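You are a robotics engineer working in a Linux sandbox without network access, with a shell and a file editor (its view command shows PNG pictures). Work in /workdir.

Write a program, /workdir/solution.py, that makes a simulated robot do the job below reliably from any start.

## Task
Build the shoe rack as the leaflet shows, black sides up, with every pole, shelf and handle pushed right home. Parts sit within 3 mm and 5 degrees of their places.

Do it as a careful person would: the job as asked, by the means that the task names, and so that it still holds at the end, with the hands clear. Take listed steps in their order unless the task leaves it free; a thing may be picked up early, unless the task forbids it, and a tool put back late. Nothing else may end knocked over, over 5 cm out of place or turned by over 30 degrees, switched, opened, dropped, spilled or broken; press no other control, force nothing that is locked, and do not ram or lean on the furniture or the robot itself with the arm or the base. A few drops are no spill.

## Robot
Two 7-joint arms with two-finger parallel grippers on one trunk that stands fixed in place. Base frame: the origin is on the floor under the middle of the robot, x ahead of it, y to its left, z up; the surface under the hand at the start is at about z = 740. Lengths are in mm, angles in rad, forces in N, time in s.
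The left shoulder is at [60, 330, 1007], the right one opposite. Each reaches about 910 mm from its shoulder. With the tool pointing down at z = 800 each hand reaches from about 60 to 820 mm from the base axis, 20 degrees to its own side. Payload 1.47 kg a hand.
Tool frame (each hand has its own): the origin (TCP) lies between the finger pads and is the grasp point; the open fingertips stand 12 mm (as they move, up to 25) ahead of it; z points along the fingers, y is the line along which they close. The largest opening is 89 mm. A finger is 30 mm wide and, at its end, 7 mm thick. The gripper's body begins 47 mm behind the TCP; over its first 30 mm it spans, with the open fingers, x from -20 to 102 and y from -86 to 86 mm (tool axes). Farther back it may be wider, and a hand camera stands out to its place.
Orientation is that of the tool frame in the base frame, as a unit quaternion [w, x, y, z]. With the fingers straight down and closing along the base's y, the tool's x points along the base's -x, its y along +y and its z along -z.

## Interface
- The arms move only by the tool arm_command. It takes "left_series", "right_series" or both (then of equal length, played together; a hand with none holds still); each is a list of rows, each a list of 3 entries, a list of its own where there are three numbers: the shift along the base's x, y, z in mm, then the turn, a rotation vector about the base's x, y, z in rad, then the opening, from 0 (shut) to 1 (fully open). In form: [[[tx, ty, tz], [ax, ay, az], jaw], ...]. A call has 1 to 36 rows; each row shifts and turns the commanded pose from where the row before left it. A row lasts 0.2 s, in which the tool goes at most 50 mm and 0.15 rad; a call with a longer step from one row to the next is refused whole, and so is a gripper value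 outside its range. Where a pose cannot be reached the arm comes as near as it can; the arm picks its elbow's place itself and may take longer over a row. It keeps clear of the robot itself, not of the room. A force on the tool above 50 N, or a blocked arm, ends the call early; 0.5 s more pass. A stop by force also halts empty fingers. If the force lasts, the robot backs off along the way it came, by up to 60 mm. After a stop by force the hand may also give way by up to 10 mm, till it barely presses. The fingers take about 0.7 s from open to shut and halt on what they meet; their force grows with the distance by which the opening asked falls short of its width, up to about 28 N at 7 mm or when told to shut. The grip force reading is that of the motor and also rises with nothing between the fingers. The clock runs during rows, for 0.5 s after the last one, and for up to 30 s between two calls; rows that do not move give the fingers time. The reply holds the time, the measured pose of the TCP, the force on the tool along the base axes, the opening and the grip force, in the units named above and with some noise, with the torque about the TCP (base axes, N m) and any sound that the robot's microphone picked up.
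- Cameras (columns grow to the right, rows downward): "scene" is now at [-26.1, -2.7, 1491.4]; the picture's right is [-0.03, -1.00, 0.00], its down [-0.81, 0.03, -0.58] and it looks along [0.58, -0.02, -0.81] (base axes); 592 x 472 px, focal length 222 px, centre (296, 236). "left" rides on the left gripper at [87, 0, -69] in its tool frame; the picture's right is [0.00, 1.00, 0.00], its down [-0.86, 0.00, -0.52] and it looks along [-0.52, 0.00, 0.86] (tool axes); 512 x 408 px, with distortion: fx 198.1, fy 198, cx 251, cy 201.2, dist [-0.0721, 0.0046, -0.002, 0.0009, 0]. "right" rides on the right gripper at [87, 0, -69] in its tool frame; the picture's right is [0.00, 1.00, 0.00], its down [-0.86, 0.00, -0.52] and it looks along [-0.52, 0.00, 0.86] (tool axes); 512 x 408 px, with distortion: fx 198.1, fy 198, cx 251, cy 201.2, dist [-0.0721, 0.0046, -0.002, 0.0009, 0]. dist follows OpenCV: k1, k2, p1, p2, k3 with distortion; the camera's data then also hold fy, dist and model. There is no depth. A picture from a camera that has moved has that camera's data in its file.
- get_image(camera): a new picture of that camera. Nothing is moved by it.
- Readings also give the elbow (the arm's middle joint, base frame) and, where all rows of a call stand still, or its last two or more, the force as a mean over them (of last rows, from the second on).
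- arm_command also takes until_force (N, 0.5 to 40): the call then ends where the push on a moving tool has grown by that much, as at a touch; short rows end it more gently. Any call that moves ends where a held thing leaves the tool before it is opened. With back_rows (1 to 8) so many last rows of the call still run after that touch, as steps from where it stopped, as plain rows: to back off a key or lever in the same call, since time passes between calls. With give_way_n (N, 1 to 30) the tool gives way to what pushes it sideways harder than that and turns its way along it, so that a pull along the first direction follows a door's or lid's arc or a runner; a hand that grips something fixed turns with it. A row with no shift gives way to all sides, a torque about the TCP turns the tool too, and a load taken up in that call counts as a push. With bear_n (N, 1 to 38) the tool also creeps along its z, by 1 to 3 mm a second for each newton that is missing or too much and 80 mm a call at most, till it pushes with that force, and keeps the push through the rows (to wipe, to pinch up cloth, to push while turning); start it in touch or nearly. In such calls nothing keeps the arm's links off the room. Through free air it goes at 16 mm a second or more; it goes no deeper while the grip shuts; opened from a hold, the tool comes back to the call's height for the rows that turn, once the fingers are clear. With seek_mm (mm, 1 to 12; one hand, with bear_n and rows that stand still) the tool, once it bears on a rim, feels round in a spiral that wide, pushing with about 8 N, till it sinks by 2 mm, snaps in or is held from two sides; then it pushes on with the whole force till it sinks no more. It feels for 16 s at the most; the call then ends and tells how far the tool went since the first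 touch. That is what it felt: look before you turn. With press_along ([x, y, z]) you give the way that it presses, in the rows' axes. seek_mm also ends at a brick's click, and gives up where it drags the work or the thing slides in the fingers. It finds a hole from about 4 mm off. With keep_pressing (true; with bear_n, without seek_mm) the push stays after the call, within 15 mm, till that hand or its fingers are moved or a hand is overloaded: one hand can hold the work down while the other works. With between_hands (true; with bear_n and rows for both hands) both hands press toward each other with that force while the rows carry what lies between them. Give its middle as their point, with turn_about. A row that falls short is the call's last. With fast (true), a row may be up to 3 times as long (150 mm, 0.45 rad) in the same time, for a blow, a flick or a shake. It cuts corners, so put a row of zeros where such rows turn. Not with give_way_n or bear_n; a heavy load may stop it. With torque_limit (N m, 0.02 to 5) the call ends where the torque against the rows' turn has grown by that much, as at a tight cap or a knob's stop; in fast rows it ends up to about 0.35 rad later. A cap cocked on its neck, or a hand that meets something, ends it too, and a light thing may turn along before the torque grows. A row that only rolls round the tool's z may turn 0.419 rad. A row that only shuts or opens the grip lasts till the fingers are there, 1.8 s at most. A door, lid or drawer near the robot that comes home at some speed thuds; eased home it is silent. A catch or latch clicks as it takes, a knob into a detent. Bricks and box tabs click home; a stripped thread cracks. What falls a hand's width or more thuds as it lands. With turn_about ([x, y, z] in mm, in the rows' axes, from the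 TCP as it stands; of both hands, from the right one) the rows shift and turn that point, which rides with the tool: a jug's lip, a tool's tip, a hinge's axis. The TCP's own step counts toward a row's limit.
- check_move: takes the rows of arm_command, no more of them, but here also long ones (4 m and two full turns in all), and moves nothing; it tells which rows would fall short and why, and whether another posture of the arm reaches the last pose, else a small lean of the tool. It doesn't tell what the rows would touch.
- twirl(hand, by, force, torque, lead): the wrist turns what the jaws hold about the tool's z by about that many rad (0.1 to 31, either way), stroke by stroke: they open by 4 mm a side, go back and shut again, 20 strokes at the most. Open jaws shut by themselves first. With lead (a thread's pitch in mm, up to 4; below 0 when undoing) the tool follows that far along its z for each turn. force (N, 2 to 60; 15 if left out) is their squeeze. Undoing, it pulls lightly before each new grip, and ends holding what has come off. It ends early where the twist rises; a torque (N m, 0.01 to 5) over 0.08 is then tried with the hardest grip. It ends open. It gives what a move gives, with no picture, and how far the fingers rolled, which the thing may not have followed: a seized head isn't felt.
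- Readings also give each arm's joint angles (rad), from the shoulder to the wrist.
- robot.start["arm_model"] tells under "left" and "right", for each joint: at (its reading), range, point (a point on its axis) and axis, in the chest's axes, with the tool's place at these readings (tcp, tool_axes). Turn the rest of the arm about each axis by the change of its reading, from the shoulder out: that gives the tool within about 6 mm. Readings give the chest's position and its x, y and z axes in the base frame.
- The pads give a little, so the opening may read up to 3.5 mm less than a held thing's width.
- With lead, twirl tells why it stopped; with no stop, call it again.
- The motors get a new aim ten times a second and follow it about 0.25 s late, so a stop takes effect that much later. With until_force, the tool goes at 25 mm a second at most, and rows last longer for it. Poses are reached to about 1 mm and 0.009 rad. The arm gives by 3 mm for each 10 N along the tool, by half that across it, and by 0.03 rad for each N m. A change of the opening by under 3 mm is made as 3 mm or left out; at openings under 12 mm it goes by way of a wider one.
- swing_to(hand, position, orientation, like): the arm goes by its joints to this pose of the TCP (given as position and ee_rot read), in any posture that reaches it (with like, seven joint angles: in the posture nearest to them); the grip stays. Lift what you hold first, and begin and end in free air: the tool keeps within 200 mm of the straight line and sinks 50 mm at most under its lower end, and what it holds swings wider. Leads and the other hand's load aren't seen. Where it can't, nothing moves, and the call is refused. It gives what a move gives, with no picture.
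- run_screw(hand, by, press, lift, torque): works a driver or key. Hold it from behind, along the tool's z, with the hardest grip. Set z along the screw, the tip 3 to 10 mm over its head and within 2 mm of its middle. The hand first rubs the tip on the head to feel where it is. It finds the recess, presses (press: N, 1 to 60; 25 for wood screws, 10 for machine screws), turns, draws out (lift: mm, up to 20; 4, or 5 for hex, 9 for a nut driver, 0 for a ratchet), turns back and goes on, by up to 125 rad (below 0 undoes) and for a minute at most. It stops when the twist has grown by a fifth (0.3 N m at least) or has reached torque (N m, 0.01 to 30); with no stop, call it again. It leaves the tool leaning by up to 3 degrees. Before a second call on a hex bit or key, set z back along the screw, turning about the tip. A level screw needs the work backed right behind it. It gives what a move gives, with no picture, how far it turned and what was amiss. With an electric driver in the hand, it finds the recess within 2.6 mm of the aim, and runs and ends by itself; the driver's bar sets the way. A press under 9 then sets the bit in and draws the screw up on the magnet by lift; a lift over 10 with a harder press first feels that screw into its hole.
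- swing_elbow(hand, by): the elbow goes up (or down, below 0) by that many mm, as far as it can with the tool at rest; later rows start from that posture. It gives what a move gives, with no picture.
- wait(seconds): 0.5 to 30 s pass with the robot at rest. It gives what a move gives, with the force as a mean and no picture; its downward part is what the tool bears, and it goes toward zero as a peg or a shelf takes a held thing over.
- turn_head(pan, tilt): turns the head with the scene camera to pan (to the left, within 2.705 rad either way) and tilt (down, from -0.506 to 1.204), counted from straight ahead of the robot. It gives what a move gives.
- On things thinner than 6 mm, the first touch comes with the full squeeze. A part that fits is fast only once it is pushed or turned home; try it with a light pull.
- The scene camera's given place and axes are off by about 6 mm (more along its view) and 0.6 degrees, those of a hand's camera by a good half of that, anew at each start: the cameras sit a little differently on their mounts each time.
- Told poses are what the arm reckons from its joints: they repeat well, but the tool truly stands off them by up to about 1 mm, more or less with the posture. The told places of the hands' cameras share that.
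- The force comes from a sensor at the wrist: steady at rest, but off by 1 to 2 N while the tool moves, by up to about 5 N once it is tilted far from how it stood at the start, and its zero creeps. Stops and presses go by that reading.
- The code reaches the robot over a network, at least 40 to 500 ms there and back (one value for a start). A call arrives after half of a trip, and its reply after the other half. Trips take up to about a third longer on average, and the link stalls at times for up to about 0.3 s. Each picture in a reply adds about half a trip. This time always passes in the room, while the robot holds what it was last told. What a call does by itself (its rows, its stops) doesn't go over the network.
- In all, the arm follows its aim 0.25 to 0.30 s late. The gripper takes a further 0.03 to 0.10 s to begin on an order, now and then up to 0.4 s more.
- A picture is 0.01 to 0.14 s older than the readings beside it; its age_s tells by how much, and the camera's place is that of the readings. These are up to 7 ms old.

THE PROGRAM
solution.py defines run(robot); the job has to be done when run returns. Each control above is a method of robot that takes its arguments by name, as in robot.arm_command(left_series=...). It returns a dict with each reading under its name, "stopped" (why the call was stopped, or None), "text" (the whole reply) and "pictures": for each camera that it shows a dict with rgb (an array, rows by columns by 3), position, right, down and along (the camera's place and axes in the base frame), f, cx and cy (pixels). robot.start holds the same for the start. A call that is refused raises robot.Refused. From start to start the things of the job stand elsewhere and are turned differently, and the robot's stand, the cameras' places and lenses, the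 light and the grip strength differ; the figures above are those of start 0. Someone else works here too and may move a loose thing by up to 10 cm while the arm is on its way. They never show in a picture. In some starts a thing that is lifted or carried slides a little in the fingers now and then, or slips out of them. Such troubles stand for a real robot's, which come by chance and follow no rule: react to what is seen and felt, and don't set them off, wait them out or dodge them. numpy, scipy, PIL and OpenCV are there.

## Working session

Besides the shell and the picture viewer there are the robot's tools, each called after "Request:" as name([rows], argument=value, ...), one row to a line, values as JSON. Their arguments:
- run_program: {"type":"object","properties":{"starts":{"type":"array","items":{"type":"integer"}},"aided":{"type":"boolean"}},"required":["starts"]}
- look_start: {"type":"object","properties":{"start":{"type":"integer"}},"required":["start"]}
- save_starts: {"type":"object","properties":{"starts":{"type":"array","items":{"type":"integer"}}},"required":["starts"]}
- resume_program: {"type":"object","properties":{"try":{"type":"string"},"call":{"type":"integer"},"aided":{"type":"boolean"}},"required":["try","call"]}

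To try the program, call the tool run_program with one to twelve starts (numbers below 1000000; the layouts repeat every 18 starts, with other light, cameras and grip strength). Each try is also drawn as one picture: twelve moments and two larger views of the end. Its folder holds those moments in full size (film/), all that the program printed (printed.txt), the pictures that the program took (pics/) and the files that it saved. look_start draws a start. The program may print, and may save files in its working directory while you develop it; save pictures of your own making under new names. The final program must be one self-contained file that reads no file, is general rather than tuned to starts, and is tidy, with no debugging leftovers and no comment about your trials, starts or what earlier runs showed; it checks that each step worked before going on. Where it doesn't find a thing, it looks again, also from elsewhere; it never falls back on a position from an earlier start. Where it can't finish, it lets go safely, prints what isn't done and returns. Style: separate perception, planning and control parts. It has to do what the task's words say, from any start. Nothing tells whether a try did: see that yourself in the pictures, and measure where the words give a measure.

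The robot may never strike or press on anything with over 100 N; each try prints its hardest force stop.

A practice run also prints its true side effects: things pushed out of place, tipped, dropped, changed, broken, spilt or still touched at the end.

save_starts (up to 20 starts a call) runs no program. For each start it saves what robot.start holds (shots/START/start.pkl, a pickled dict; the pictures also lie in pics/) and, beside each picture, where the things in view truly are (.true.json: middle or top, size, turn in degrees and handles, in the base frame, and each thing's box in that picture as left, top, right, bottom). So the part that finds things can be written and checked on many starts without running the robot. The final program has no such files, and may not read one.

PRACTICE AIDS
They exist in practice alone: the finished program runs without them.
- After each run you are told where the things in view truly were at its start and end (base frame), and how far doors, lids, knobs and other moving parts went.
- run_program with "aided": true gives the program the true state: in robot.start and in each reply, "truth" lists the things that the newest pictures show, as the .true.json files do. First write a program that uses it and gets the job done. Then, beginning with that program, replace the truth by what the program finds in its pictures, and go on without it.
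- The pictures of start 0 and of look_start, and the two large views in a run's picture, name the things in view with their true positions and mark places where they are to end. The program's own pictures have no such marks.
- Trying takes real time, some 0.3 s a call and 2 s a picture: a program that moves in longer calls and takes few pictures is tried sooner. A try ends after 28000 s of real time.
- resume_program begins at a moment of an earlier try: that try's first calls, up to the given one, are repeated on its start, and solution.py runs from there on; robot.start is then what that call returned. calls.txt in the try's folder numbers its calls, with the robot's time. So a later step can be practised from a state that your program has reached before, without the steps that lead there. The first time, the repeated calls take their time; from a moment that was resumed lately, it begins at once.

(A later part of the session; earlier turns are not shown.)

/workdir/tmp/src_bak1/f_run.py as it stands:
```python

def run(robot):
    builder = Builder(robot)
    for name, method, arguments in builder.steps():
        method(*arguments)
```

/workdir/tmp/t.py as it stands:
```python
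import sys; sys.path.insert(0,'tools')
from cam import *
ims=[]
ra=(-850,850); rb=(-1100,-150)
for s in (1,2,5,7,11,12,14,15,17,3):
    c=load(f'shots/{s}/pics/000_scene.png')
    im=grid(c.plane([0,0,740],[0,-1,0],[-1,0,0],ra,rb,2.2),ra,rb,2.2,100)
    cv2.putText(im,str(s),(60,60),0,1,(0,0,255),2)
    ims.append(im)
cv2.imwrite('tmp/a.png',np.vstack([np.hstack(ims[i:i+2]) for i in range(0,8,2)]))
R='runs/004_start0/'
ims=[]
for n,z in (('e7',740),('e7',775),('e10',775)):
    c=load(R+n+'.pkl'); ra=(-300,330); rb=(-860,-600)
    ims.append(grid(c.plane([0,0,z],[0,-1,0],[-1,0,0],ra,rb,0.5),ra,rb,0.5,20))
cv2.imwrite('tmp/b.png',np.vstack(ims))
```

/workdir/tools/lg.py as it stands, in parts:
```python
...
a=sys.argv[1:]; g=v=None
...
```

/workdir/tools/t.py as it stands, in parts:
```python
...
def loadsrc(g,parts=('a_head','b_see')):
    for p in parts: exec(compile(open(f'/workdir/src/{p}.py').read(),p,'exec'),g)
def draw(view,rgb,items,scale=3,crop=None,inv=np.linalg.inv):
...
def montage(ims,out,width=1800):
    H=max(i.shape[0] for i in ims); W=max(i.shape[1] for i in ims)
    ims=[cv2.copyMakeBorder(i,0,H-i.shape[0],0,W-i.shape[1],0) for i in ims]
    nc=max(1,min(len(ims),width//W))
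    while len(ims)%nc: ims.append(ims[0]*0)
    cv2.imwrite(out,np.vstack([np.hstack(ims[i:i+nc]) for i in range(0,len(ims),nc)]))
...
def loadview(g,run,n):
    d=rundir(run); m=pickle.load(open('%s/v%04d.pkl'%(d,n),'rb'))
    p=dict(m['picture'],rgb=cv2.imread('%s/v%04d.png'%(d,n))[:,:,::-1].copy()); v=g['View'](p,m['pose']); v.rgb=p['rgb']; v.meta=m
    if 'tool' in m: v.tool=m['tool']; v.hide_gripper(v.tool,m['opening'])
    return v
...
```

```bash
cd /workdir; sed -n 1,290p src/e_job.py
```

```text
# ======================================================================================
# The job
# ======================================================================================

FINGERTIPS = np.array([0, 0, fingertip_reach(0)])
FINGER_HALF_WIDTH = 15.0
POLE_GRIPS = (25, 16, 8)   # how far under its top a pole may be held
FREE_DEPTH = 7.5           # how far a pole goes into a socket before it needs a push
HANDLE_FELT_TOP = 58.0     # a handle's top over its seats, as the pads feel it under a firm push
HOME = 2.0                 # how far above its seat a pressed part may be felt
TRIES = 5

POLE_RODS = [((0, 0, 5), (0, 0, POLE_LENGTH - 5), POLE_RADIUS)]
PANEL_RODS = [((-HALF_SPAN, 0, -z), (HALF_SPAN, 0, -z), 10) for z in (10, 60, 110)]
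SHELF_RODS = [(corner(x, 1, 23), corner(x, -1, 23), 23) for x in (-0.9, 0, 0.9)]
HANDLE_RODS = [((x, HALF_SPAN, 0), (x, -HALF_SPAN, 0), 9) for x in (-8, 22, HANDLE_HEIGHT)]


class Builder:
    """Builds the rack in the leaflet's order. Each hand serves its own end of the rack.

    A step goes on from whatever state it finds, so after a mishap it is simply called again.
    """

    def __init__(self, robot):
        self.arms = Arms(robot)
        self.cameras = Cameras(robot, self.arms.aim)
        self.layout = Layout()
        self.planner = Planner(robot, self.layout)
        self.at_rest = {hand: False for hand in HANDS}

    def steps(self):
        """The steps as (name, method, arguments)."""
        steps = [("finding the parts", self.survey, ())]
        steps += [(f"checking the {hand} camera", self.calibrate, (hand,)) for hand in HANDS]
        for storey in (0, 1):
            for hand, x_sign in itertools.product(HANDS, (-1, 1)):
                name = f"{'front' if x_sign < 0 else 'rear'} {hand} pole on shelf {storey + 1}"
                steps.append((name, self.fit_pole, (hand, storey, (x_sign, SIDE[hand]))))
            steps += [(f"{hand} panel on shelf {storey + 1}", self.fit_panel, (hand, storey)) for hand in HANDS[::-1]]
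            steps.append((f"shelf {storey + 2}", self.fit_shelf, (HANDS[storey], storey + 1)))
        return steps + [(f"{hand} handle", self.fit_handle, (hand,)) for hand in HANDS]

    def build(self):
        """Does the steps, and leaves the hands empty and clear. Returns the names of the steps not done."""
        steps = self.steps()
        while steps and self.attempt(*steps[0]):
            del steps[0]
        for hand in HANDS:
            self.attempt(f"clearing the {hand} hand", self.withdraw, (hand,))
        return [name for name, _, _ in steps]

    def attempt(self, name, method, arguments):
        for _ in range(TRIES):
            try:
                method(*arguments)
                return True
            except (Mishap, self.arms.robot.Refused) as trouble:
                print(f"{name}: {trouble}")
        return False

    # ---- getting about ----

    def look(self, hand):
        return self.cameras.from_hand(hand, self.arms.pose(hand), self.arms.opening(hand))

    def go(self, hand, goal, ignore=(), stride=40.0):
        load, balls = self.arms.load[hand], None
        if load:
            ignore, balls = [*ignore, load.source], load.balls()
        route = self.planner.route(hand, self.arms.aim[hand], goal, self.arms.opening(hand), balls, ignore)
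        self.at_rest[hand] = False
        for stage in stages(self.arms.aim[hand], route):
            self.arms.travel(hand, stage, stride)
            for _ in range(2):
                if self.planner.elbow_droop(hand, stage[-1], self.arms.elbow(hand)) > 15:
                    self.arms.raise_elbow(hand)

    def rest(self, hand):
        if not self.at_rest[hand]:
            pose = self.planner.rest(hand)
            self.go(hand, pose)
            if self.arms.is_twisted(hand):
                self.arms.swing_to(hand, pose, self.planner.bearing(hand, origin_of(pose)))
            self.at_rest[hand] = True

    def put_back(self, hand):
        """Sets what the hand holds down where it was taken from."""
        load = self.arms.load[hand]
        self.go(hand, shift(135 * UP) @ load.taken_at, stride=20.0)
        self.arms.touch(hand, -140 * UP, 3.0, 4.5)
        self.arms.release(hand, load.width + 8)
        self.arms.move_by(hand, 70 * UP)

    def withdraw(self, hand):
        if self.arms.load[hand]:
            self.put_back(hand)
        self.rest(hand)

    # ---- finding things ----

    def survey(self):
        for hand in HANDS:
            pose = self.planner.rest(hand)
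            self.arms.swing_to(hand, pose, self.planner.bearing(hand, origin_of(pose)))
        for pan, tilt in ((0, 0), (0.25, 0.1), (-0.25, 0.1)):
            if self.find_parts(self.cameras.overview(pan, tilt)):
                self.layout.fence_off_leaflet()
                return
        self.layout.rack = None
        raise Mishap("not all parts were found")

    def find_parts(self, view):
        """Enters in the layout roughly where the parts are. Returns whether all showed clearly."""
        layout, scores = self.layout, []

        def find(outline, guess, reach, yaw_reach, contrast):
            pose, score = find_on_table(view, outline, guess, reach, yaw_reach * DEG, 8, contrast)
            scores.append(score)
            return pose

        layout.rack = find(cloth_outline, level((500, 0, TABLE_Z), 0), (160, 240), 25, 0.12)
        layout.block = find(block_outline, layout.rack @ shift(240, 0, 0), (120, 200), 35, 0.3)
        for hand, side in SIDE.items():
            layout.stands[hand] = find(stand_outline, layout.rack @ shift(60, side * 300, 0), (200, 100), 25, 0.3)
            beyond = layout.rack @ shift(60, side * 500, 0) @ turn(side * 90 * DEG * UP)
            layout.spare_shelves[hand] = find(cloth_outline, beyond, (140, 220), 25, 0.12)
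            layout.spare_handles[hand] = layout.rack @ shift(-220, side * 135, COLLAR_RADIUS)
        return min(scores) > 0.2

    def calibrate(self, hand):
        """Finds how the hand's camera sits, from views of the base shelf's sockets."""
        self.rest(OTHER[hand])
        self.arms.grip(hand, 0)
        layout, sightings = self.layout, []
        for swing, tilt, distance, inward in ((0, 20, 330, 130), (80, 5, 270, 0), (-80, 5, 270, 60),
                                              (-30, 35, 270, 30), (10, 0, 250, 0)):
            target = place(layout.rack_end(0, SIDE[hand]), (0, -SIDE[hand] * inward, 0))
            heading = self.planner.bearing(hand, target) + SIDE[hand] * swing * DEG
            self.go(hand, viewing_pose(target, heading, tilt * DEG, distance))
            view = self.look(hand)
            found = find_shelf(view, layout.rack)
            if found:
                layout.rack, sockets = found
                sightings += [(view.pose, signs, unit((spot - view.eye) @ view.pose[:3, :3])) for signs, spot in sockets.items()]
        if len(sightings) < 8:
            raise Mishap("too few sockets of the base shelf were seen")
        step, rack, misfit = solve_mount(sightings, layout.rack)
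        if misfit > 1.0:
            raise Mishap("the views of the base shelf do not agree")
        layout.rack, self.cameras.mount[hand] = rack, nudge(self.cameras.mount[hand], step)
        self.sight_block(hand)
        layout.stands[hand] = self.sight_fixture(hand, "panel stand", find_stand, layout.stands[hand])

    def sight_fixture(self, hand, name, finder, guess):
        """Finds a wooden fixture from right above it, or else from other sides."""
        target = origin_of(guess) + 30 * UP
        for swing, tilt, distance in ((0, 20, 320), (-25, 30, 350), (25, 25, 350)):
            heading = (yaw_of(guess) + self.planner.bearing(hand, target)) / 2 + swing * DEG
            self.go(hand, self.planner.within_reach(hand, viewing_pose(target, heading, tilt * DEG, distance, 14 * DEG)))
            pose = finder(self.look(hand), guess)
            if pose is not None:
                return pose
        raise Mishap(f"the {name} was not found")

    def sight_block(self, hand):
        finder = functools.partial(find_block, full_holes=self.layout.full_holes)
        self.layout.block = self.sight_fixture(hand, "block", finder, self.layout.block)

    def track_rack(self, hand):
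        """Finds the rack again by its top shelf. Returns how far it had moved."""
        layout = self.layout
        before = layout.shelf(layout.top_level)
        pose, support = find_shelf_outline(self.look(hand), before)
        if support < 0.35:
            raise Mishap("the rack was not found")
        layout.rack = pose @ shift(-layout.top_level * TIER * UP)
        return np.linalg.norm(difference(before, pose)[0])

    def sight_sockets(self, hand, storey, wanted):
        """Finds open sockets of the rack's top shelf, and with them the rack. Returns them by corner."""
        layout, view = self.layout, self.look(hand)
        sockets = find_sockets(view, layout.shelf(storey), 10, layout.open_sockets(storey))
        if not set(wanted) <= set(sockets):
            self.watch_end(hand, storey)
            self.track_rack(hand)
            raise Mishap("the socket was not where it was expected")
        layout.rack = settle_on_sockets(view, layout.shelf(storey), sockets) @ shift(-storey * TIER * UP)
        return sockets

    # ---- pressing ----

    def press_home(self, hand, top, dome, ignore, force):
        """Presses with the shut fingertips on a spot that is at top once the part is home.

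        dome is the spot's radius, or 0 where it is flat. Returns how far above home it ends.
        """
        arms = self.arms
        if arms.jaw[hand] > 0:
            arms.grip(hand, 0)
        contact = FINGERTIPS if dome else FINGERTIPS - FINGER_HALF_WIDTH * AHEAD

        def approach(heading, tilt):
            touching = tool_pose(top - dome * UP, heading, tilt) @ shift(-contact - dome * UP)
            return [shift(rise * UP) @ touching for rise in (22, 0)]

        tilts = tilts_near(5, 5, 30)
        hover, home = approach(*self.planner.best_stance(hand, top, approach, 0, tilts, ignore, swings=(0, -30, 30)))
        self.go(hand, hover, ignore)
        arms.align(hand, hover, contact, 1.0)
        free, wanted = arms.force(hand), place(home, contact)[2]
        arms.touch(hand, -28 * UP, 3.0, 2.5)
        height, push = arms.press(hand, contact, force, wanted - 8, free)
        arms.travel(hand, [hover], 10.0)
        if height < wanted - 4:
            raise Mishap("the part was not under the fingers that were to press it")
        return height - wanted

    # ---- poles ----

    def fit_pole(self, hand, storey, signs):
        self.rest(OTHER[hand])
        if (storey, signs) not in self.layout.rack_poles:
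            if not self.arms.load[hand]:
                self.fetch_pole(hand, self.layout.socket(storey, signs))
            self.insert_pole(hand, storey, signs)
        top, name = self.layout.pole_top(storey, signs), ("pole", storey, signs)
        if not any(self.press_home(hand, top, POLE_RADIUS, [name], force) < HOME for force in (35.0, 45.0)):
            raise Mishap("the pole did not go home")

    def track_block(self, hand, empty_holes):
        outline = functools.partial(block_outline, empty_holes=empty_holes)
        self.layout.block, _ = fit(self.look(hand), outline, self.layout.block, (2, 2, 0, 0, 0, 0.005))

    def fetch_pole(self, hand, socket):
        """Draws a pole from the block, in a hold that also suits its socket. A pole's frame is at its lower tip."""
        layout, arms, planner = self.layout, self.arms, self.planner
        own = [hole for hole in layout.full_holes if (hole < 4) == (hand == "left")]
        hole = min(own, key=lambda hole: abs(hole - 3.5))

        def holding(tip, heading, tilt, depth):
            return tool_pose(tip + (POLE_LENGTH - depth) * UP, heading, tilt)

        def approach(heading, hold):
            return [holding(layout.hole_floor(hole) + rise * UP, heading, *hold) for rise in (hold[1] + 35, 0)]

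        holds = {(tilt, depth): cost + max(POLE_GRIPS) - depth
                 + planner.strain(hand, [holding(socket + 16 * UP, planner.bearing(hand, socket), tilt, depth)], 10)
                 for tilt, cost in tilts_near(15, 0, 35).items() for depth in POLE_GRIPS}
        stance = planner.best_stance(hand, layout.hole_floor(hole), approach, 24, holds, [("hole", hole)])
        arms.grip(hand, 24)
        self.go(hand, approach(*stance)[0])
        self.track_block(hand, layout.empty_holes())
        hover, grasp = approach(*stance)
        if arms.follow(hand, [grasp], 5.0, until_force=5.0):
            arms.align(hand, grasp, np.zeros(3), 0.7)
            arms.take(hand, level(layout.hole_floor(hole), stance[0]), POLE_RODS, ("hole", hole), (7, 12))
        load = arms.load[hand]
        if not load:
            arms.grip(hand, 24)
            arms.travel(hand, [hover], 15.0)
            self.sight_block(hand)
            raise Mishap("no pole came between the fingers")
        arms.move_by(hand, (BLOCK_SIZE[2] - BLOCK_FLOOR + 30) * UP, 6.0)
        self.track_block(hand, layout.empty_holes() + [hole])
        tip = layout.hole_floor(hole) + (arms.pose(hand)[2, 3] - load.taken_at[2, 3]) * UP
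        load.pose = inverse(arms.pose(hand)) @ level(tip, stance[0])

    def insert_pole(self, hand, storey, signs):
        layout, arms, load = self.layout, self.arms, self.arms.load[hand]
        socket, tip = layout.socket(storey, signs), origin_of(load.pose)

        def above_socket(heading, tilt):
            return [level(socket + rise * UP, heading) @ inverse(load.pose) for rise in (20, -SOCKET_DEPTH)]

        heading, _ = self.planner.best_stance(hand, socket, above_socket, 10, {0: 0}, swings=(0, -20, 20, -40, 40))
        self.go(hand, level(socket + 25 * UP, heading) @ shift(-45, 0, 0) @ inverse(load.pose))
        socket = self.sight_sockets(hand, storey, [signs])[signs]
        hover = level(socket + 16 * UP, heading) @ inverse(load.pose)
        arms.travel(hand, [hover], 15.0)
        arms.align(hand, hover, tip, 0.6)
        if not arms.touch(hand, -29 * UP, 4.0) or place(arms.pose(hand), tip)[2] > socket[2] - FREE_DEPTH / 2:
            arms.travel(hand, [shift(10 * UP) @ hover], 10.0)
            self.feel_for_tip(hand, place(layout.shelf(storey), corner(0.4 * signs[0], 0.7 * signs[1], CLOTH_TOP)), heading)
            raise Mishap("the pole did not go into its socket")
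        arms.touch(hand, -14 * UP, 19.0)
        arms.release(hand, 26)
        layout.full_holes.remove(load.source[1])
        layout.rack_poles.append((storey, signs))
```

```bash
cd /workdir; sed -n 290,560p src/e_job.py; cat src/f_run.py src/dev.py
```

```text
        layout.rack_poles.append((storey, signs))
        arms.move_by(hand, (max(POLE_GRIPS) + 42) * UP)

    def feel_for_tip(self, hand, spot, heading):
        """Finds how far a pole has slid in the fingers, by touching its tip on a known spot."""
        arms, load = self.arms, self.arms.load[hand]
        hover = level(spot + 40 * UP, heading) @ inverse(load.pose)
        self.go(hand, hover)
        if arms.touch(hand, -55 * UP, 2.5, 3.0):
            load.pose = load.pose @ shift((spot - origin_of(arms.pose(hand) @ load.pose)) * UP)
        arms.travel(hand, [hover], 15.0)

    # ---- panels ----

    def fit_panel(self, hand, storey):
        self.rest(OTHER[hand])
        if not self.arms.load[hand]:
            self.fetch_panel(hand, storey)
        self.slide_panel_on(hand, storey)

    def fetch_panel(self, hand, storey):
        """Draws a panel off its stand. A panel's frame is in the middle of its top edge."""
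        layout, arms = self.layout, self.arms
        source = ("slot", hand, min(layout.full_slots[hand]))
        start, end = layout.slot(*source[1:]), layout.rack_end(storey, SIDE[hand]) @ shift(PANEL_HEIGHT * UP)
        holds = [tool_pose((offset, 0, 3), 0, tilt * DEG) for offset in (0, -25, 25, -50) for tilt in (5, 15, 25)]
        paths = [[start, shift(130 * UP) @ start], [shift(POLE_LENGTH * UP) @ end, end]]
        hold = self.planner.best_hold(hand, holds, paths, 24, [source])
        arms.grip(hand, 40)
        for vantage, reach in ((tool_pose((-20, 0, 90), 0, 15 * DEG), 10), (tool_pose((-30, 0, 130), 0, 20 * DEG), (35, 20))):
            self.go(hand, start @ vantage)
            panel = find_panel(self.look(hand), start, reach)
            if panel is not None:
                break
        else:
            layout.stands[hand] = self.sight_fixture(hand, "panel stand", find_stand, layout.stands[hand])
            raise Mishap("the panel was not on its stand")
        arms.grip(hand, 24)
        hover = panel @ shift(32 * UP) @ hold
        self.go(hand, hover, [source])
        if arms.follow(hand, [panel @ hold], 5.0, until_force=4.0):
            arms.align(hand, panel @ hold, np.zeros(3), 0.7)
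            arms.take(hand, panel, PANEL_RODS, source, (0.7, 4))
        if not arms.load[hand]:
            arms.grip(hand, 24)
            arms.travel(hand, [hover], 15.0)
            raise Mishap("the panel did not come between the fingers")
        arms.move_by(hand, 130 * UP, 15.0)

    def slide_panel_on(self, hand, storey):
        layout, arms, load, side = self.layout, self.arms, self.arms.load[hand], SIDE[hand]
        over_poles = POLE_LENGTH - SOCKET_DEPTH + 18

        def hand_at(outward, rise):
            return layout.rack_end(storey, side) @ shift(0, side * outward, PANEL_HEIGHT + rise) @ inverse(load.pose)

        self.go(hand, hand_at(45, over_poles))
        self.track_rack(hand)
        hover = hand_at(0, over_poles)
        arms.travel(hand, [hover], 15.0)
        arms.align(hand, hover, place(load.pose, [(s * HALF_SPAN, 0, -PANEL_HEIGHT) for s in (1, -1)]), 1.0)
        arms.touch(hand, -(over_poles + 4) * UP, 3.0, 4.5)
        if arms.pose(hand)[2, 3] > hand_at(0, 20)[2, 3]:
            arms.travel(hand, [hover], 15.0)
            raise Mishap("the panel did not slide down the poles")
        arms.release(hand, 24)
        layout.full_slots[hand].remove(load.source[2])
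        layout.rack_panels.append((storey, side))
        arms.move_by(hand, 70 * UP)

    # ---- shelves ----

    def fit_shelf(self, hand, storey):
        layout, watcher = self.layout, OTHER[hand]
        if layout.top_level < storey:
            self.watch_end(watcher, storey)
            if not self.arms.load[hand]:
                self.watch_end(hand, storey)
                loose = shift((SOCKET_DEPTH - FREE_DEPTH) * UP) @ layout.shelf(storey)
                if not all(self.end_is_on_poles(looker, storey, loose) for looker in HANDS):
                    self.track_rack(hand)
                    self.rest(hand)
                    self.fetch_shelf(hand, storey)
            if self.arms.load[hand]:
                self.swing_shelf_over(hand, storey)
                self.set_shelf_on(hand, storey)
            del layout.spare_shelves[hand]
            layout.top_level = storey
        left_over = [self.press_home(presser, place(layout.shelf(storey), corner(0, SIDE[presser], END_BAR_TOP)), 0,
                                     [("shelf", storey)], 45.0) for presser in (watcher, hand, watcher, hand)]
        if max(left_over[2:]) > HOME:
            raise Mishap("the shelf did not go home")

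    def watch_end(self, hand, storey):
        """Brings the hand's camera over its end of the rack, clear of a shelf that comes to this storey."""
        target = place(self.layout.rack_end(storey, SIDE[hand]), (0, -SIDE[hand] * 30, 25))

        def pose_for(heading, tilt):
            return [viewing_pose(target, heading, tilt, 250, 14 * DEG)]

        tilts = tilts_near(20, 20, 50)
        self.go(hand, pose_for(*self.planner.best_stance(hand, target, pose_for, 60, tilts, swings=(0, -20, 20)))[0])
        if not self.arms.load[hand]:
            self.arms.grip(hand, 60)

    def end_is_on_poles(self, hand, storey, guess):
        """Whether the hand's camera sees a shelf's sockets right over the poles at its end of the rack."""
        seen, end = find_held_shelf(self.look(hand), guess, -SIDE[hand]), corner(0, SIDE[hand])
        if seen is None:
            return False
        off = place(seen, end) - place(self.layout.shelf(storey), end)
        return np.linalg.norm(off[:2]) < 4.5 and abs(off[2] - SOCKET_DEPTH / 2) < SOCKET_DEPTH

    def fetch_shelf(self, hand, storey):
        """Lifts the hand's spare shelf by its near end bar."""
        layout, arms, side, source = self.layout, self.arms, SIDE[hand], ("spare", hand)
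        close, far_off = (tool_pose(corner(-0.2, y * side, z), 0, 15 * DEG) for y, z in ((1, 150), (0.5, 330)))
        for vantage in (close, far_off, close):
            self.go(hand, layout.spare_shelves[hand] @ vantage)
            found = find_shelf(self.look(hand), layout.spare_shelves[hand])
            if found:
                shelf = layout.spare_shelves[hand] = found[0]
                if all((x, side) in found[1] for x in (1, -1)):
                    break
        else:
            raise Mishap("the shelf was not found")
        # The further the fingers lean outward, the deeper they get between the bar and the cloth.
        manners = [(lean, 0) for lean in (18, 15, 12, 9, 7)] + [(7, tilt) for tilt in range(5, 31, 5)]
        holds = [turn(-side * lean * DEG * AHEAD, corner(0, side, 30)) @ tool_pose(corner(0, side, 24), 0, -tilt * DEG)
                 @ shift(-FINGERTIPS) for lean, tilt in manners]
        hold = self.planner.best_hold(hand, holds, [[shelf], [layout.shelf(storey)]], 24, list(layout.boxes()))
        hover = shelf @ hold @ shift(-22 * UP)
        arms.grip(hand, 23)
        self.go(hand, hover, [source])
        if not find_sockets(self.look(hand), shelf, 2, [(1, side)]):
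            raise Mishap("the shelf was no longer where it had been seen")
        arms.align(hand, hover, FINGERTIPS, 0.6)
        arms.touch(hand, 30 * hover[:3, 2], 2.0)
        if place(inverse(shelf) @ arms.pose(hand), FINGERTIPS)[2] < END_BAR_TOP - 5.5:
            arms.take(hand, shelf, SHELF_RODS, source, (10.5, 19))
        if not arms.load[hand]:
            arms.grip(hand, 23)
            arms.travel(hand, [hover], 15.0)
            raise Mishap("the end bar did not come between the fingers")
        arms.move_by(hand, 40 * UP, 8.0)

    def swing_shelf_over(self, hand, storey):
        """Brings the shelf over the poles with its far end raised. Each end of the rack counts as its own hand saw it."""
        layout, arms, load, side = self.layout, self.arms, self.arms.load[hand], SIDE[hand]
        near, far = corner(0, side), corner(0, -side)
        raised = shift((SOCKET_DEPTH + 25) * UP) @ turn(-side * 6 * DEG * AHEAD, near)
        near_end = place(layout.rack, near)
        if np.linalg.norm((place(arms.pose(hand) @ load.pose, near) - near_end)[:2]) < 30:
            return
        standby = load.taken_at @ load.pose @ raised
        lift = storey * TIER * UP - np.clip(place(standby, near)[0] - 300, 0, 50) * AHEAD
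        arms.travel(hand, [shift(lift) @ standby @ inverse(load.pose)], 20.0, 0.05)
        if self.track_rack(OTHER[hand]) > 10:
            raise Mishap("the rack had moved")
        layout.rack = match_level(layout.rack, [near, far], [near_end, place(layout.rack, far)], np.ones(2))
        arms.travel(hand, [layout.shelf(storey) @ raised @ inverse(load.pose)], 20.0, 0.08)

    def set_shelf_on(self, hand, storey):
        """Lines the shelf up under the other hand's camera, and sets it on the poles."""
        layout, arms, load, side, watcher = self.layout, self.arms, self.arms.load[hand], SIDE[hand], OTHER[hand]
        near, far = corner(0, side), corner(0, -side)
        for rise in (14, 6, 5):
            believed = arms.pose(hand) @ load.pose
            seen = find_held_shelf(self.look(watcher), believed, side)
            if seen is None:
                raise Mishap("the shelf's far end was not seen")
            load.pose = inverse(arms.pose(hand)) @ shelf_between(place(believed, near), place(seen, far), side, believed[:3, 0])
            hover = shift((SOCKET_DEPTH + rise) * UP) @ layout.shelf(storey) @ inverse(load.pose)
            arms.follow(hand, [hover], 8.0, 0.03)
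        arms.align(hand, hover, place(load.pose, [near, far]), 1.0)
        if not (arms.touch(hand, -20 * UP, 4.0) and self.end_is_on_poles(watcher, storey, arms.pose(hand) @ load.pose)):
            arms.move_by(hand, 30 * UP, 8.0)
            raise Mishap("the shelf did not settle on the poles")
        arms.touch(hand, -6 * UP, 12.0)
        arms.release(hand, load.width + 7)
        arms.move_by(hand, 45 * UP)

    # ---- handles ----

    def fit_handle(self, hand):
        layout, side = self.layout, SIDE[hand]
        self.rest(OTHER[hand])
        if side not in layout.rack_handles:
            if not self.arms.load[hand]:
                self.rest(hand)
                self.fetch_handle(hand)
            self.insert_handle(hand)
        tops = [place(layout.rack_end(2, side), (x, 0, HANDLE_FELT_TOP)) for x in (0, 65, -65)]
        left_over = [self.press_home(hand, top, 0, [("handle", side)], force) for top, force in zip(tops, (45, 38, 38))]
        if max(left_over[1:]) > HOME:
            raise Mishap("the handle did not go home")

    def fetch_handle(self, hand):
        """Picks up a handle by its bar, with the camera toward the leg that is to be the rear one."""
        layout, arms, side = self.layout, self.arms, SIDE[hand]
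        bar = np.array([HANDLE_HEIGHT, side * 8, HANDLE_RADIUS - COLLAR_RADIUS])

        def above_bar(height, lean, tilt=0):
            return turn(-lean * DEG * LEFT, bar) @ tool_pose(bar + height * UP, side * 90 * DEG, tilt * DEG)

        arms.grip(hand, 26)
        for vantage, reach, yaw_reach in ((above_bar(150, 15, 15), (70, 90), 20), (above_bar(260, 15, 20), 160, 180)):
            self.go(hand, layout.spare_handles[hand] @ vantage)
            handle = find_handle(self.look(hand), layout.spare_handles[hand], reach, yaw_reach * DEG)
            if handle is not None:
                break
        else:
            raise Mishap("the handle was not found")
        layout.spare_handles[hand] = handle
        holds = [above_bar(19, lean) for lean in (3, 7, 12)]
        hover = shift(35 * UP) @ handle @ self.planner.best_hold(hand, holds, [[shift(60 * UP) @ handle, handle]], 26, ["table"])
        self.go(hand, hover, ["table"])
        if find_handle(self.look(hand), handle, 1, 0) is None:
            raise Mishap("the handle was no longer where it had been seen")
        arms.align(hand, hover, FINGERTIPS, 0.7)
        arms.touch(hand, -41 * UP, 2.0, 3.0)
        if place(arms.pose(hand), FINGERTIPS)[2] < TABLE_Z + 7:
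            arms.move_by(hand, 1.0 * UP)
            arms.take(hand, handle @ turn(1.3 * DEG * LEFT), HANDLE_RODS, ("spare handle", hand), (12, 17))
        if not arms.load[hand]:
            arms.grip(hand, 26)
            arms.travel(hand, [hover], 15.0)
            raise Mishap("the handle did not come between the fingers")
        arms.move_by(hand, 60 * UP, 10.0)
        beside = place(layout.rack_end(1, side), (-220, side * 90, 100))
        self.go(hand, moved_to(arms.aim[hand], beside))

    def insert_handle(self, hand):
        layout, arms, load, side = self.layout, self.arms, self.arms.load[hand], SIDE[hand]

        def hand_at(ahead, outward, rise, roll=0):
            standing = frame((ahead, side * outward, PEG_LENGTH + rise), side * LEFT, UP)
            pose = layout.rack_end(2, side) @ standing @ inverse(load.pose)
            return turn(side * roll * DEG * layout.rack[:3, 0], origin_of(pose)) @ pose

        self.go(hand, layout.rack_end(2, side) @ tool_pose((-85, side * 75, 100), 0, 27 * DEG))
        self.sight_sockets(hand, 2, [(1, side), (-1, side)])
        self.go(hand, hand_at(-80, -100, 30, 50))
        seen = find_held_handle(self.look(hand), arms.pose(hand) @ load.pose, side)
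        if seen is None:
            raise Mishap("the handle was not seen in the hand")
        load.pose = inverse(arms.pose(hand)) @ seen
        hover, pegs = hand_at(0, 0, 4), place(load.pose, [(-PEG_LENGTH, y, 0) for y in (HALF_SPAN, -HALF_SPAN)])
        self.go(hand, hand_at(0, 0, 25))
        arms.travel(hand, [hover], 15.0)
        arms.align(hand, hover, pegs, 0.8)
        free = arms.force(hand)
        if not arms.touch(hand, -17 * UP, 4.0) or arms.pose(hand)[2, 3] > hand_at(0, 0, -3.5)[2, 3]:
            arms.travel(hand, [hand_at(0, 0, 20)], 10.0)
            raise Mishap("the handle did not go into its sockets")
        bar = place(load.pose, (HANDLE_HEIGHT, 0, 0))
        arms.press(hand, bar, 44.0, place(hand_at(0, 0, -PEG_LENGTH - 4), bar)[2], free)
        arms.release(hand, 30)
        layout.rack_handles.append(side)
        arms.move_by(hand, -60 * arms.aim[hand][:3, 2])


def run(robot):
    not_done = Builder(robot).build()
    print("Not done: " + "; ".join(not_done) + "." if not_done else "The shoe rack is built.")

# ---------------------------------------------------------------- development harness
import pickle, os, time, traceback, functools
np.set_printoptions(precision=1, suppress=True, linewidth=200)
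class Spy:
    def __init__(s, robot): s.r=robot; s.n=0; s.start=robot.start; s.Refused=robot.Refused; s.npic=0; s.t=0; s.truth=None
    def __getattr__(s, name):
        f=getattr(s.r,name)
        def g(**kw):
            s.n+=1; r=f(**kw)
            if 'truth' in r: s.truth=r['truth']
            if not T0 and s.truth and name=='get_image': T0.extend(s.truth)
            s.t=r.get('clock',s.t)
            if name!='get_image':
                for l in r['text'].split('\n'):
                    if not l.startswith(('clock','left_','right_','chest','head pan','left joints allow','right joints allow','stops so far')) and 'changed by as much as was asked' not in l: log('  >>',l[:200])
            return r
        return g
SPY=None; BUILDER=None; T0=[]; LOG=open('log.txt','w')
def log(*a): print('[%d|%.0f]'%(SPY.n,SPY.t),*a,file=LOG,flush=True)
def fmt(v):
    if isinstance(v,np.ndarray) and v.shape==(4,4):
        return '<%.1f %.1f %.1f y%.2f z(%.3f %.3f %.3f)>'%(*v[:3,3],yaw_of(v)/DEG,*v[:3,2])
    if isinstance(v,(tuple,list)): return '('+', '.join(fmt(x) for x in v)+')'
    if isinstance(v,dict): return '{'+', '.join('%s:%s'%(k,fmt(x)) for k,x in v.items())+'}'
    if isinstance(v,(float,np.floating)): return '%.3f'%v
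    if isinstance(v,View): return 'V%s'%getattr(v,'id','')
    if callable(v): return getattr(v,'__name__','f')
    return str(v)
def trace(name,owner=None,args=False,after=None):
    f=getattr(owner,name) if owner else globals()[name]
    @functools.wraps(f)
    def g(*a,**k):
        r=f(*a,**k)
        log(name,fmt(a[1 if owner else 0:]) if args else '','->',fmt(r),after(*a) if after else '')
        return r
    if owner: setattr(owner,name,g)
    else: globals()[name]=g
def swivel(s,hand):
    m=SPY.start['arm_model'][hand]; q=s.reading[hand+'_joint angles']; T=np.eye(4)
    for a,p,at,qq in list(zip(m['axis'],m['point'],m['at'],q))[:4]: T=T@turn(unit(a)*(qq-at),np.array(p))
    S=np.array(m['point'][0]); W=place(T,m['point'][5])-S; E=place(T,m['point'][3])-S; w=unit(W); e=unit(E-w*(E@w)); up=unit(UP-w*w[2])
    return SIDE[hand]*np.arctan2(e@np.cross(up,w),e@up)/DEG
def armstate(s,hand,*a):
    r=s.reading; return '%s at %s F%s T%s o%.1f j3 %.2f j7 %.2f sw%.0f'%(hand,fmt(s.pose(hand)),s.force(hand),r[hand+'_wrist_torque'],s.opening(hand),r[hand+'_joint angles'][2],r[hand+'_joint angles'][6],swivel(s,hand))
for n in [n for n in list(globals()) if n.startswith('find_') and n!='find_bore']+['solve_mount']: trace(n)
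for n in ('travel','align','grip','touch','press','swing_to','raise_elbow'): trace(n,Arms,after=armstate)
trace('best_stance',Planner); trace('best_hold',Planner); trace('end_is_on_poles',Builder); trace('track_rack',Builder); trace('press_home',Builder)
_route=Planner.route
def route(s,hand,start,goal,opening,load=None,ignore=()):
    r=_route(s,hand,start,goal,opening,load,ignore); path=[start]+r
    ps=np.array([blend(a,b,k/12) for a,b in zip(path,path[1:]) for k in range(13)])
    log('route',[tuple(np.round(origin_of(p)).astype(int).tolist()) for p in r],'gap %.0f stretch %.0f'%(s.gaps(hand,ps,opening,load,ignore).min(),s.stretch(hand,ps).max())); return r
Planner.route=route
_vinit=View.__init__
def vinit(s,picture,pose=None):
    _vinit(s,picture,pose); s.picture=picture; s.id=SPY.n
View.__init__=vinit
def saveview(v,name,**kw):
    p={k:x for k,x in v.picture.items() if k!='rgb'}
    cv2.imwrite('v%04d.png'%v.id,v.picture['rgb'][:,:,::-1]); pickle.dump(dict(picture=p,pose=v.pose,name=name,truth=SPY.truth,**kw),open('v%04d.pkl'%v.id,'wb')); log('view',v.id,name)
    for h in HANDS:
      l=BUILDER and BUILDER.arms.load[h]
      if l and SPY.truth:
        kind,mid={'hole':('pole',(0,0,79)),'slot':('panel',(0,0,-60)),'spare':('shelf',(0,0,23)),'spare handle':('handle',(25,0,0))}.get(l.source[0],('pole',(0,0,79)))
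        c=place(BUILDER.arms.pose(h)@l.pose,mid); ts=[t for t in SPY.truth if t['name'].endswith(kind)]
        if ts:
            t=min(ts,key=lambda t:np.linalg.norm(t['centre']-c)); log('   HELD',kind,'truth-belief',np.array(t['centre'])-c,'tilt',t['tilt'],'yaw',t['yaw'])
    if SPY.truth and TRUTH: log('   truth',' '.join('%s%s|%s,%s'%(t['name'].split()[-1][:2],[int(c) for c in t['centre']],t['yaw'],t['tilt']) for t in SPY.truth if t['name'].split()[-1] in TRUTH and not any(u['name']==t['name'] and np.linalg.norm(np.subtract(u['centre'],t['centre']))<4 for u in T0)))
_fh=Cameras.from_hand; _ov=Cameras.overview
def fh(s,hand,tool,opening):
    v=_fh(s,hand,tool,opening); saveview(v,hand,tool=tool,opening=opening); return v
def ov(s,*a):
    v=_ov(s,*a); saveview(v,'scene'); return v
Cameras.from_hand=fh; Cameras.overview=ov
def getstate(b):
    return dict(layout=b.layout.__dict__,aim=b.arms.aim,jaw=b.arms.jaw,load={h:l and l.__dict__ for h,l in b.arms.load.items()},reading={k:v for k,v in b.arms.reading.items() if k not in('pictures','truth')},
      cameras={k:v for k,v in b.cameras.__dict__.items() if k!='robot'},own={k:v for k,v in b.__dict__.items() if k not in('arms','cameras','layout','planner','robot','steps')},n=SPY.n)
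def restore_loads(b,st):
    for h,l in st.get('load',{}).items():
        if l: b.arms.load[h]=Load.__new__(Load); b.arms.load[h].__dict__.update(l)
def run(robot):
    global SPY,BUILDER
    SPY=Spy(robot); first=0
    if RESUME:
        st=pickle.load(open(RESUME,'rb')); SPY.start=st['start']; first=st['step']; SPY.n=st['n']
    b=BUILDER=Builder(SPY)
    if RESUME:
        b.layout.__dict__.update(st['layout']); b.arms.aim=st['aim']; b.arms.jaw=st['jaw']; b.arms.reading=st['reading']; restore_loads(b,st); b.cameras.__dict__.update(st['cameras']); b.__dict__.update(st['own'])
    t0=time.process_time(); steps=b.steps()
    def wrap(i,name,method):
        def g(*a):
            if not os.path.exists('s%02d.pkl'%i): pickle.dump(dict(getstate(b),start=SPY.start,step=i),open('s%02d.pkl'%i,'wb'))
            log('=====',i,name)
            try: return method(*a)
            except Exception as e:
                log('EXC',traceback.format_exc()[-900:] if not isinstance(e,Mishap) else repr(e)); print('(step',i,'call %d)'%SPY.n,end=' '); raise
        return g
    todo=[(name,wrap(i,name,m),a) for i,(name,m,a) in enumerate(steps)][first:STOP]
    b.steps=lambda: todo
    if STOP: b.withdraw=lambda hand: None
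    nsteps=len(todo)
    print('NOT DONE',b.build()[:1])
    pickle.dump(dict(getstate(b),start=SPY.start,step=first+nsteps),open('s%02d.pkl'%(first+nsteps),'wb'))
    print('calls',SPY.n,'clock',SPY.t,'cpu %.0f'%(time.process_time()-t0))
```

```bash
cd /workdir; ls runs | tail -20; cat tools/lg.py; cat tools/t.py; cat tools/mk.py
```

```text
038_start13
038_start3
039_start0
039_start13
040_start11
040_start13
040_start9
041_start4
042_start10
042_start12
042_start13
042_start14
042_start15
042_start16
042_start19
042_start4
042_start5
042_start6
042_start8
042_start9
#!/usr/bin/env python3
"""lg.py RUN [from_step [to_step]] [-g regex] [-v regex] : compact log"""
import sys,glob,re
a=sys.argv[1:]; g=v=None
if '-g' in a: i=a.index('-g'); g=a[i+1]; del a[i:i+2]
if '-v' in a: i=a.index('-v'); v=a[i+1]; del a[i:i+2]
r_=a[0].split('.'); d=glob.glob('/workdir/runs/%03d_start%s'%(int(r_[0]),r_[1] if len(r_)>1 else '*'))[0]; lo=int(a[1]) if len(a)>1 else 0; hi=int(a[2]) if len(a)>2 else 999
step=-1
for l in open(d+'/log.txt'):
    m=re.search(r'===== (\d+)',l)
    if m: step=int(m.group(1))
    if not lo<=step<=hi: continue
    if not m and ((g and not re.search(g,l)) or (v and re.search(v,l))): continue
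    l=re.sub(r' T\[[^\]]*\]','',l); l=re.sub(r' j3 \S+ j7 \S+','',l); l=l.replace('  -> None','').replace(' z(0.000 0.000 1.000)','').replace('  ->',' ->'); l=re.sub(r'\|\d+\]',']',l); l=re.sub(r' +',' ',l)
    print(l.rstrip()[:230])
import sys,pickle,glob,time,json
import numpy as np, cv2
from scipy.spatial.transform import Rotation
def loadsrc(g,parts=('a_head','b_see')):
    for p in parts: exec(compile(open(f'/workdir/src/{p}.py').read(),p,'exec'),g)
def draw(view,rgb,items,scale=3,crop=None,inv=np.linalg.inv):
    im=cv2.resize(rgb[:,:,::-1],None,fx=scale,fy=scale,interpolation=cv2.INTER_CUBIC)
    m=cv2.resize(np.isnan(view.layers[...,0]).astype(np.uint8),None,fx=scale,fy=scale,interpolation=cv2.INTER_NEAREST)
    cs,_=cv2.findContours(m,cv2.RETR_LIST,cv2.CHAIN_APPROX_NONE); cv2.drawContours(im,cs,-1,(255,128,0),1)
    for k,(outline,pose) in enumerate(items):
        T=inv(pose); rows=outline(T[:3,:3]@view.eye+T[:3,3])
        uv=(view.project(rows[:,:3]@pose[:3,:3].T+pose[:3,3])+0.5)*scale-0.5
        for u,v in uv:
            if abs(u)<9999 and abs(v)<9999: cv2.circle(im,(int(u*16),int(v*16)),16,[(0,0,255),(0,255,0),(0,255,255),(255,0,255)][k%4],-1,cv2.LINE_AA,4)
    if crop: im=im[crop[1]*scale:crop[3]*scale,crop[0]*scale:crop[2]*scale]
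    return im
def montage(ims,out,width=1800):
    H=max(i.shape[0] for i in ims); W=max(i.shape[1] for i in ims)
    ims=[cv2.copyMakeBorder(i,0,H-i.shape[0],0,W-i.shape[1],0) for i in ims]
    nc=max(1,min(len(ims),width//W))
    while len(ims)%nc: ims.append(ims[0]*0)
    cv2.imwrite(out,np.vstack([np.hstack(ims[i:i+nc]) for i in range(0,len(ims),nc)]))
def rundir(run):
    r=str(run).split('.'); return glob.glob('/workdir/runs/%03d_start%s'%(int(r[0]),r[1] if len(r)>1 else '*'))[0]
def loadview(g,run,n):
    d=rundir(run); m=pickle.load(open('%s/v%04d.pkl'%(d,n),'rb'))
    p=dict(m['picture'],rgb=cv2.imread('%s/v%04d.png'%(d,n))[:,:,::-1].copy()); v=g['View'](p,m['pose']); v.rgb=p['rgb']; v.meta=m
    if 'tool' in m: v.tool=m['tool']; v.hide_gripper(v.tool,m['opening'])
    return v
def loadstate(run,step):
    return pickle.load(open(rundir(run)+'/s%02d.pkl'%step,'rb'))
#!/usr/bin/env python3
"""mk.py final | mk.py [resume=RUN:STEP] [stop=N] [truth=pole,shelf]"""
import sys,pickle,glob,types
src=''.join(open(f'/workdir/src/{p}.py').read() for p in ('a_head','b_see','c_plan','d_move','e_job','f_run'))
if 'final' not in sys.argv:
    o=dict(a.split('=') for a in sys.argv[1:]); res=None
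    if 'resume' in o:
        r,s=o['resume'].split(':'); r=r.split('.'); d=glob.glob('/workdir/runs/%03d_start%s'%(int(r[0]),r[1] if len(r)>1 else '*'))[0]; res='%s/s%02d.pkl'%(d,int(s))
        print('try',d.split('/')[-1],'call',pickle.load(open(res,'rb'))['n'])
    src+='\nRESUME=%r\nSTOP=%s\nTRUTH=%r\n'%(res,o.get('stop','None'),o.get('truth','').split(',') if 'truth' in o else None)+open('/workdir/src/dev.py').read()
    if 'extra' in o: src+=open(o['extra']).read()
open('/workdir/solution.py','w').write(src)
compile(src,'solution.py','exec')
```

```bash
cd /workdir; python3 tools/lg.py 42.14 9 9 | cut -c1-230 | head -70
```

```text
[230] ===== 9 shelf 2
[230] best_stance -> (0.528, 0.349)
[230] route [(391, -137, 1136)] gap 184 stretch 451
[231] travel right at <345.4 -248.9 1158.2 y11.18 z(0.161 0.054 -0.986)> F[-0.4 0.2 0. ] o24.0 sw8
[232] travel right at <391.3 -137.5 1136.3 y30.47 z(0.300 0.167 -0.939)> F[0.6 0.6 0.5] o24.0 sw2
[233] grip -> 59.900 right at <391.4 -137.6 1135.6 y30.30 z(0.299 0.169 -0.939)> F[0.1 0.3 0. ] o59.9 sw2
[233] best_stance -> (-0.179, 0.349)
[233] route [(426, 264, 1136)] gap 49 stretch 416
[234] travel left at <425.6 263.4 1136.0 y-10.14 z(0.335 -0.059 -0.940)> F[0.2 0.1 0.3] o24.0 sw-17
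[235] grip -> 59.900 left at <425.7 262.9 1135.7 y-10.14 z(0.333 -0.059 -0.941)> F[0.5 0.1 0.3] o59.9 sw-17
[236] view 236 left
[236] find_sockets -> {(1, 1):[620.6 260.8 894.2]}
[236] find_held_shelf
[236] end_is_on_poles -> False
[237] view 237 left
[237] find_on_table -> (<488.7 77.5 740.0 y-7.53>, 0.830)
[237] find_shelf_outline -> (<488.8 77.7 740.0 y-7.57>, 0.764)
[237] track_rack -> 2.360
[237] route [(300, 518, 1180)] gap 187 stretch 478
[238] travel left at <362.5 390.4 1157.9 y14.51 z(0.178 0.004 -0.984)> F[ 0.2 -0.3 0.3] o59.9 sw-8
[239] travel left at <298.9 517.6 1180.4 y38.17 z(-0.006 -0.002 -1.000)> F[0.9 0. 0.3] o59.9 sw3
[239] route [(286, 539, 890)] gap 83 stretch 478
[240] travel left at <292.2 527.9 1034.8 y63.77 z(0.029 0.126 -0.992)> F[ 0.5 -0.3 0.2] o59.9 sw-3
[241] travel left at <285.2 539.1 890.6 y89.49 z(-0.000 0.254 -0.967)> F[ 0.7 -0.1 0.8] o59.9 sw-9
[242] view 242 left
[242] find_on_table -> (<461.5 553.1 740.0 y89.74>, 0.661)
[242] find_shelf_outline -> (<474.8 553.4 740.0 y89.70>, 0.482)
[242] find_sockets -> {(-1, 1):[271.4 452.9 786. ], (1, 1):[272.3 655.9 786. ]}
[242] find_shelf -> (<474.8 553.4 740.0 y89.73>, {(-1, 1):[271.4 452.9 786. ], (1, 1):[272.3 655.9 786. ]})
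[242] best_hold -> <0.0 208.6 47.1 y0.00 z(0.000 -0.309 -0.951)>
[243] grip -> 22.700 left at <284.8 539.0 890.3 y89.57 z(-0.000 0.254 -0.967)> F[ 0.7 -0.6 -0.1] o22.7 sw-9
[243] route [(259, 554, 808)] gap 41 stretch 222
[244] travel left at <258.5 554.8 807.6 y89.71 z(0.307 -0.006 -0.952)> F[ 0. -0.1 0.8] o22.7 sw9
[245] view 245 left
[245] find_sockets -> {(1, 1):[272.1 654.8 786. ]}
[247] align left at <259.6 554.1 808.0 y89.71 z(0.307 -0.006 -0.952)> F[0.4 0.3 0. ] o22.7 sw9
[248] touch -> True left at <267.6 554.5 782.5 y89.71 z(0.307 -0.006 -0.952)> F[0.6 0. 0.5] o22.7 sw7
[249] grip -> 15.900 left at <267.7 554.5 782.6 y89.71 z(0.305 -0.006 -0.952)> F[-0.2 -0.4 2.5] o15.9 sw7
[251] travel left at <267.9 553.4 994.9 y89.77 z(0.404 -0.006 -0.915)> F[ 0.4 0.5 -0.9] o15.9 sw17
[252] view 252 right
[252] HELD shelf truth-belief [ 1. 2.3 -0.4] tilt 6 yaw 0.0
[252] find_on_table -> (<487.5 66.5 740.0 y-7.14>, 0.912)
[252] find_shelf_outline -> (<489.1 79.6 740.0 y-7.12>, 0.644)
[252] track_rack -> 1.875
[253] travel left at <517.0 283.2 995.7 y-7.04 z(-0.050 -0.403 -0.914)> F[ 1.4 0.4 -1.8] o15.9 sw-0
[254] view 254 right
[254] HELD shelf truth-belief [ 1.4 -0.7 -0.6] tilt 6 yaw -97.0
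[254] find_sockets -> {(-1, -1):[ 367.4 -108.7 1042.9], (1, -1):[ 568.9 -133.1 1043.9]}
[254] find_held_shelf -> <492.2 74.7 976.4 y-6.91 z(0.007 0.105 0.994)>
[256] view 256 right
[256] HELD shelf truth-belief [ 1. -1.1 -0.1] tilt 0 yaw -97.0
[256] find_sockets -> {(1, -1):[ 574.6 -136.8 974.2]}
[256] find_held_shelf
[256] EXC Mishap("the shelf's far end was not seen")
[256] ===== 9 shelf 2
[256] best_stance -> (0.527, 0.349)
[256] route [(395, -135, 1136)] gap 187 stretch 407
[257] travel right at <394.7 -136.1 1136.1 y30.30 z(0.299 0.169 -0.939)> F[-0.1 0.4 -0.2] o59.9 sw2
[258] grip -> 59.900 right at <394.6 -136.1 1136.1 y30.30 z(0.299 0.169 -0.939)> F[ 0. 0.4 -0.2] o59.9 sw2
[259] view 259 right
[259] HELD shelf truth-belief [ 1. -0.9 -0.2] tilt 0 yaw -97.0
[259] find_sockets -> {(-1, -1):[ 364.7 -109.6 988.9], (1, -1):[ 566. -135.4 990.6]}
[259] find_held_shelf -> <491.6 78.4 942.1 y-7.32 z(-0.008 0.009 1.000)>
[261] view 261 right
[261] HELD shelf truth-belief [ 1.4 -0.9 0. ] tilt 0 yaw -97.0
[261] find_sockets -> {(1, -1):[ 573.9 -137.5 971.9]}
[261] find_held_shelf
[261] EXC Mishap("the shelf's far end was not seen")
[261] ===== 9 shelf 2
[261] best_stance -> (0.527, 0.349)
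```

```bash
cd /workdir; cat > tmp/x.py <<'E'
import sys; sys.path.insert(0,'tools')
from t import *
G=globals(); loadsrc(G)
ims=[]
for run,n in (('42.14',254),('42.14',256),('42.14',261)):
    V=loadview(G,run,n); ims.append(draw(V,V.rgb,[],1)[...]); 
ims=[cv2.resize(i,None,fx=1.2,fy=1.2) for i in ims]
montage(ims,'tmp/a.png',1900)
E
python3 tmp/x.py; python3 tools/lg.py 42.15 16 16 -g 'find_|EXC|HELD|view' | cut -c1-200 | head -50
```

```text
[481] ===== 16 shelf 3
[486] view 486 left
[486] find_sockets -> {}
[486] find_held_shelf
[487] view 487 right
[487] find_on_table -> (<467.4 86.9 911.0 y-0.51>, 0.877)
[487] find_shelf_outline -> (<467.6 100.2 911.0 y-0.53>, 0.616)
[492] view 492 right
[492] find_on_table -> (<542.5 -377.6 740.0 y-90.45>, 0.656)
[492] find_shelf_outline -> (<556.4 -377.8 740.0 y-90.42>, 0.564)
[492] find_sockets -> {(-1, -1):[ 354. -274.6 786. ], (1, -1):[ 352.2 -477.9 786. ]}
[492] find_shelf -> (<556.1 -378.2 740.0 y-90.53>, {(-1, -1):[ 354. -274.6 786. ], (1, -1):[ 352.2 -477.9 786. ]})
[495] view 495 right
[495] find_sockets -> {(1, -1):[ 351.5 -478. 786. ]}
[501] view 501 left
[501] HELD shelf truth-belief [ 0.5 -1. 5. ] tilt 8 yaw -1.0
[501] find_on_table -> (<469.7 97.6 911.0 y-0.48>, 0.894)
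[501] find_shelf_outline -> (<469.7 97.5 911.0 y-0.50>, 0.636)
[503] view 503 left
[503] HELD shelf truth-belief [0.3 0.9 3.3] tilt 8 yaw 89.0
[503] find_sockets -> {(-1, 1):[ 372.3 299.6 1224.4]}
[503] find_held_shelf
[503] EXC Mishap("the shelf's far end was not seen")
[503] ===== 16 shelf 3
[506] view 506 left
[506] HELD shelf truth-belief [0.8 0.8 4.6] tilt 8 yaw 89.0
[506] find_sockets -> {(-1, 1):[ 372.2 299.8 1225.3]}
[506] find_held_shelf
[506] EXC Mishap("the shelf's far end was not seen")
[506] ===== 16 shelf 3
[509] view 509 left
[509] HELD shelf truth-belief [0.8 0.8 4.6] tilt 8 yaw 89.0
[509] find_sockets -> {(-1, 1):[ 372.1 299.7 1225.5]}
[509] find_held_shelf
[509] EXC Mishap("the shelf's far end was not seen")
[509] ===== 16 shelf 3
[512] view 512 left
[512] HELD shelf truth-belief [0.8 0.8 4.6] tilt 8 yaw 89.0
[512] find_sockets -> {(-1, 1):[ 371.9 299.6 1225.7]}
[512] find_held_shelf
[512] EXC Mishap("the shelf's far end was not seen")
[512] ===== 16 shelf 3
[515] view 515 left
[515] HELD shelf truth-belief [ 0.8 -0.2 4.6] tilt 8 yaw 89.0
[515] find_sockets -> {(-1, 1):[ 372. 299.6 1226. ]}
[515] find_held_shelf
[515] EXC Mishap("the shelf's far end was not seen")
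```

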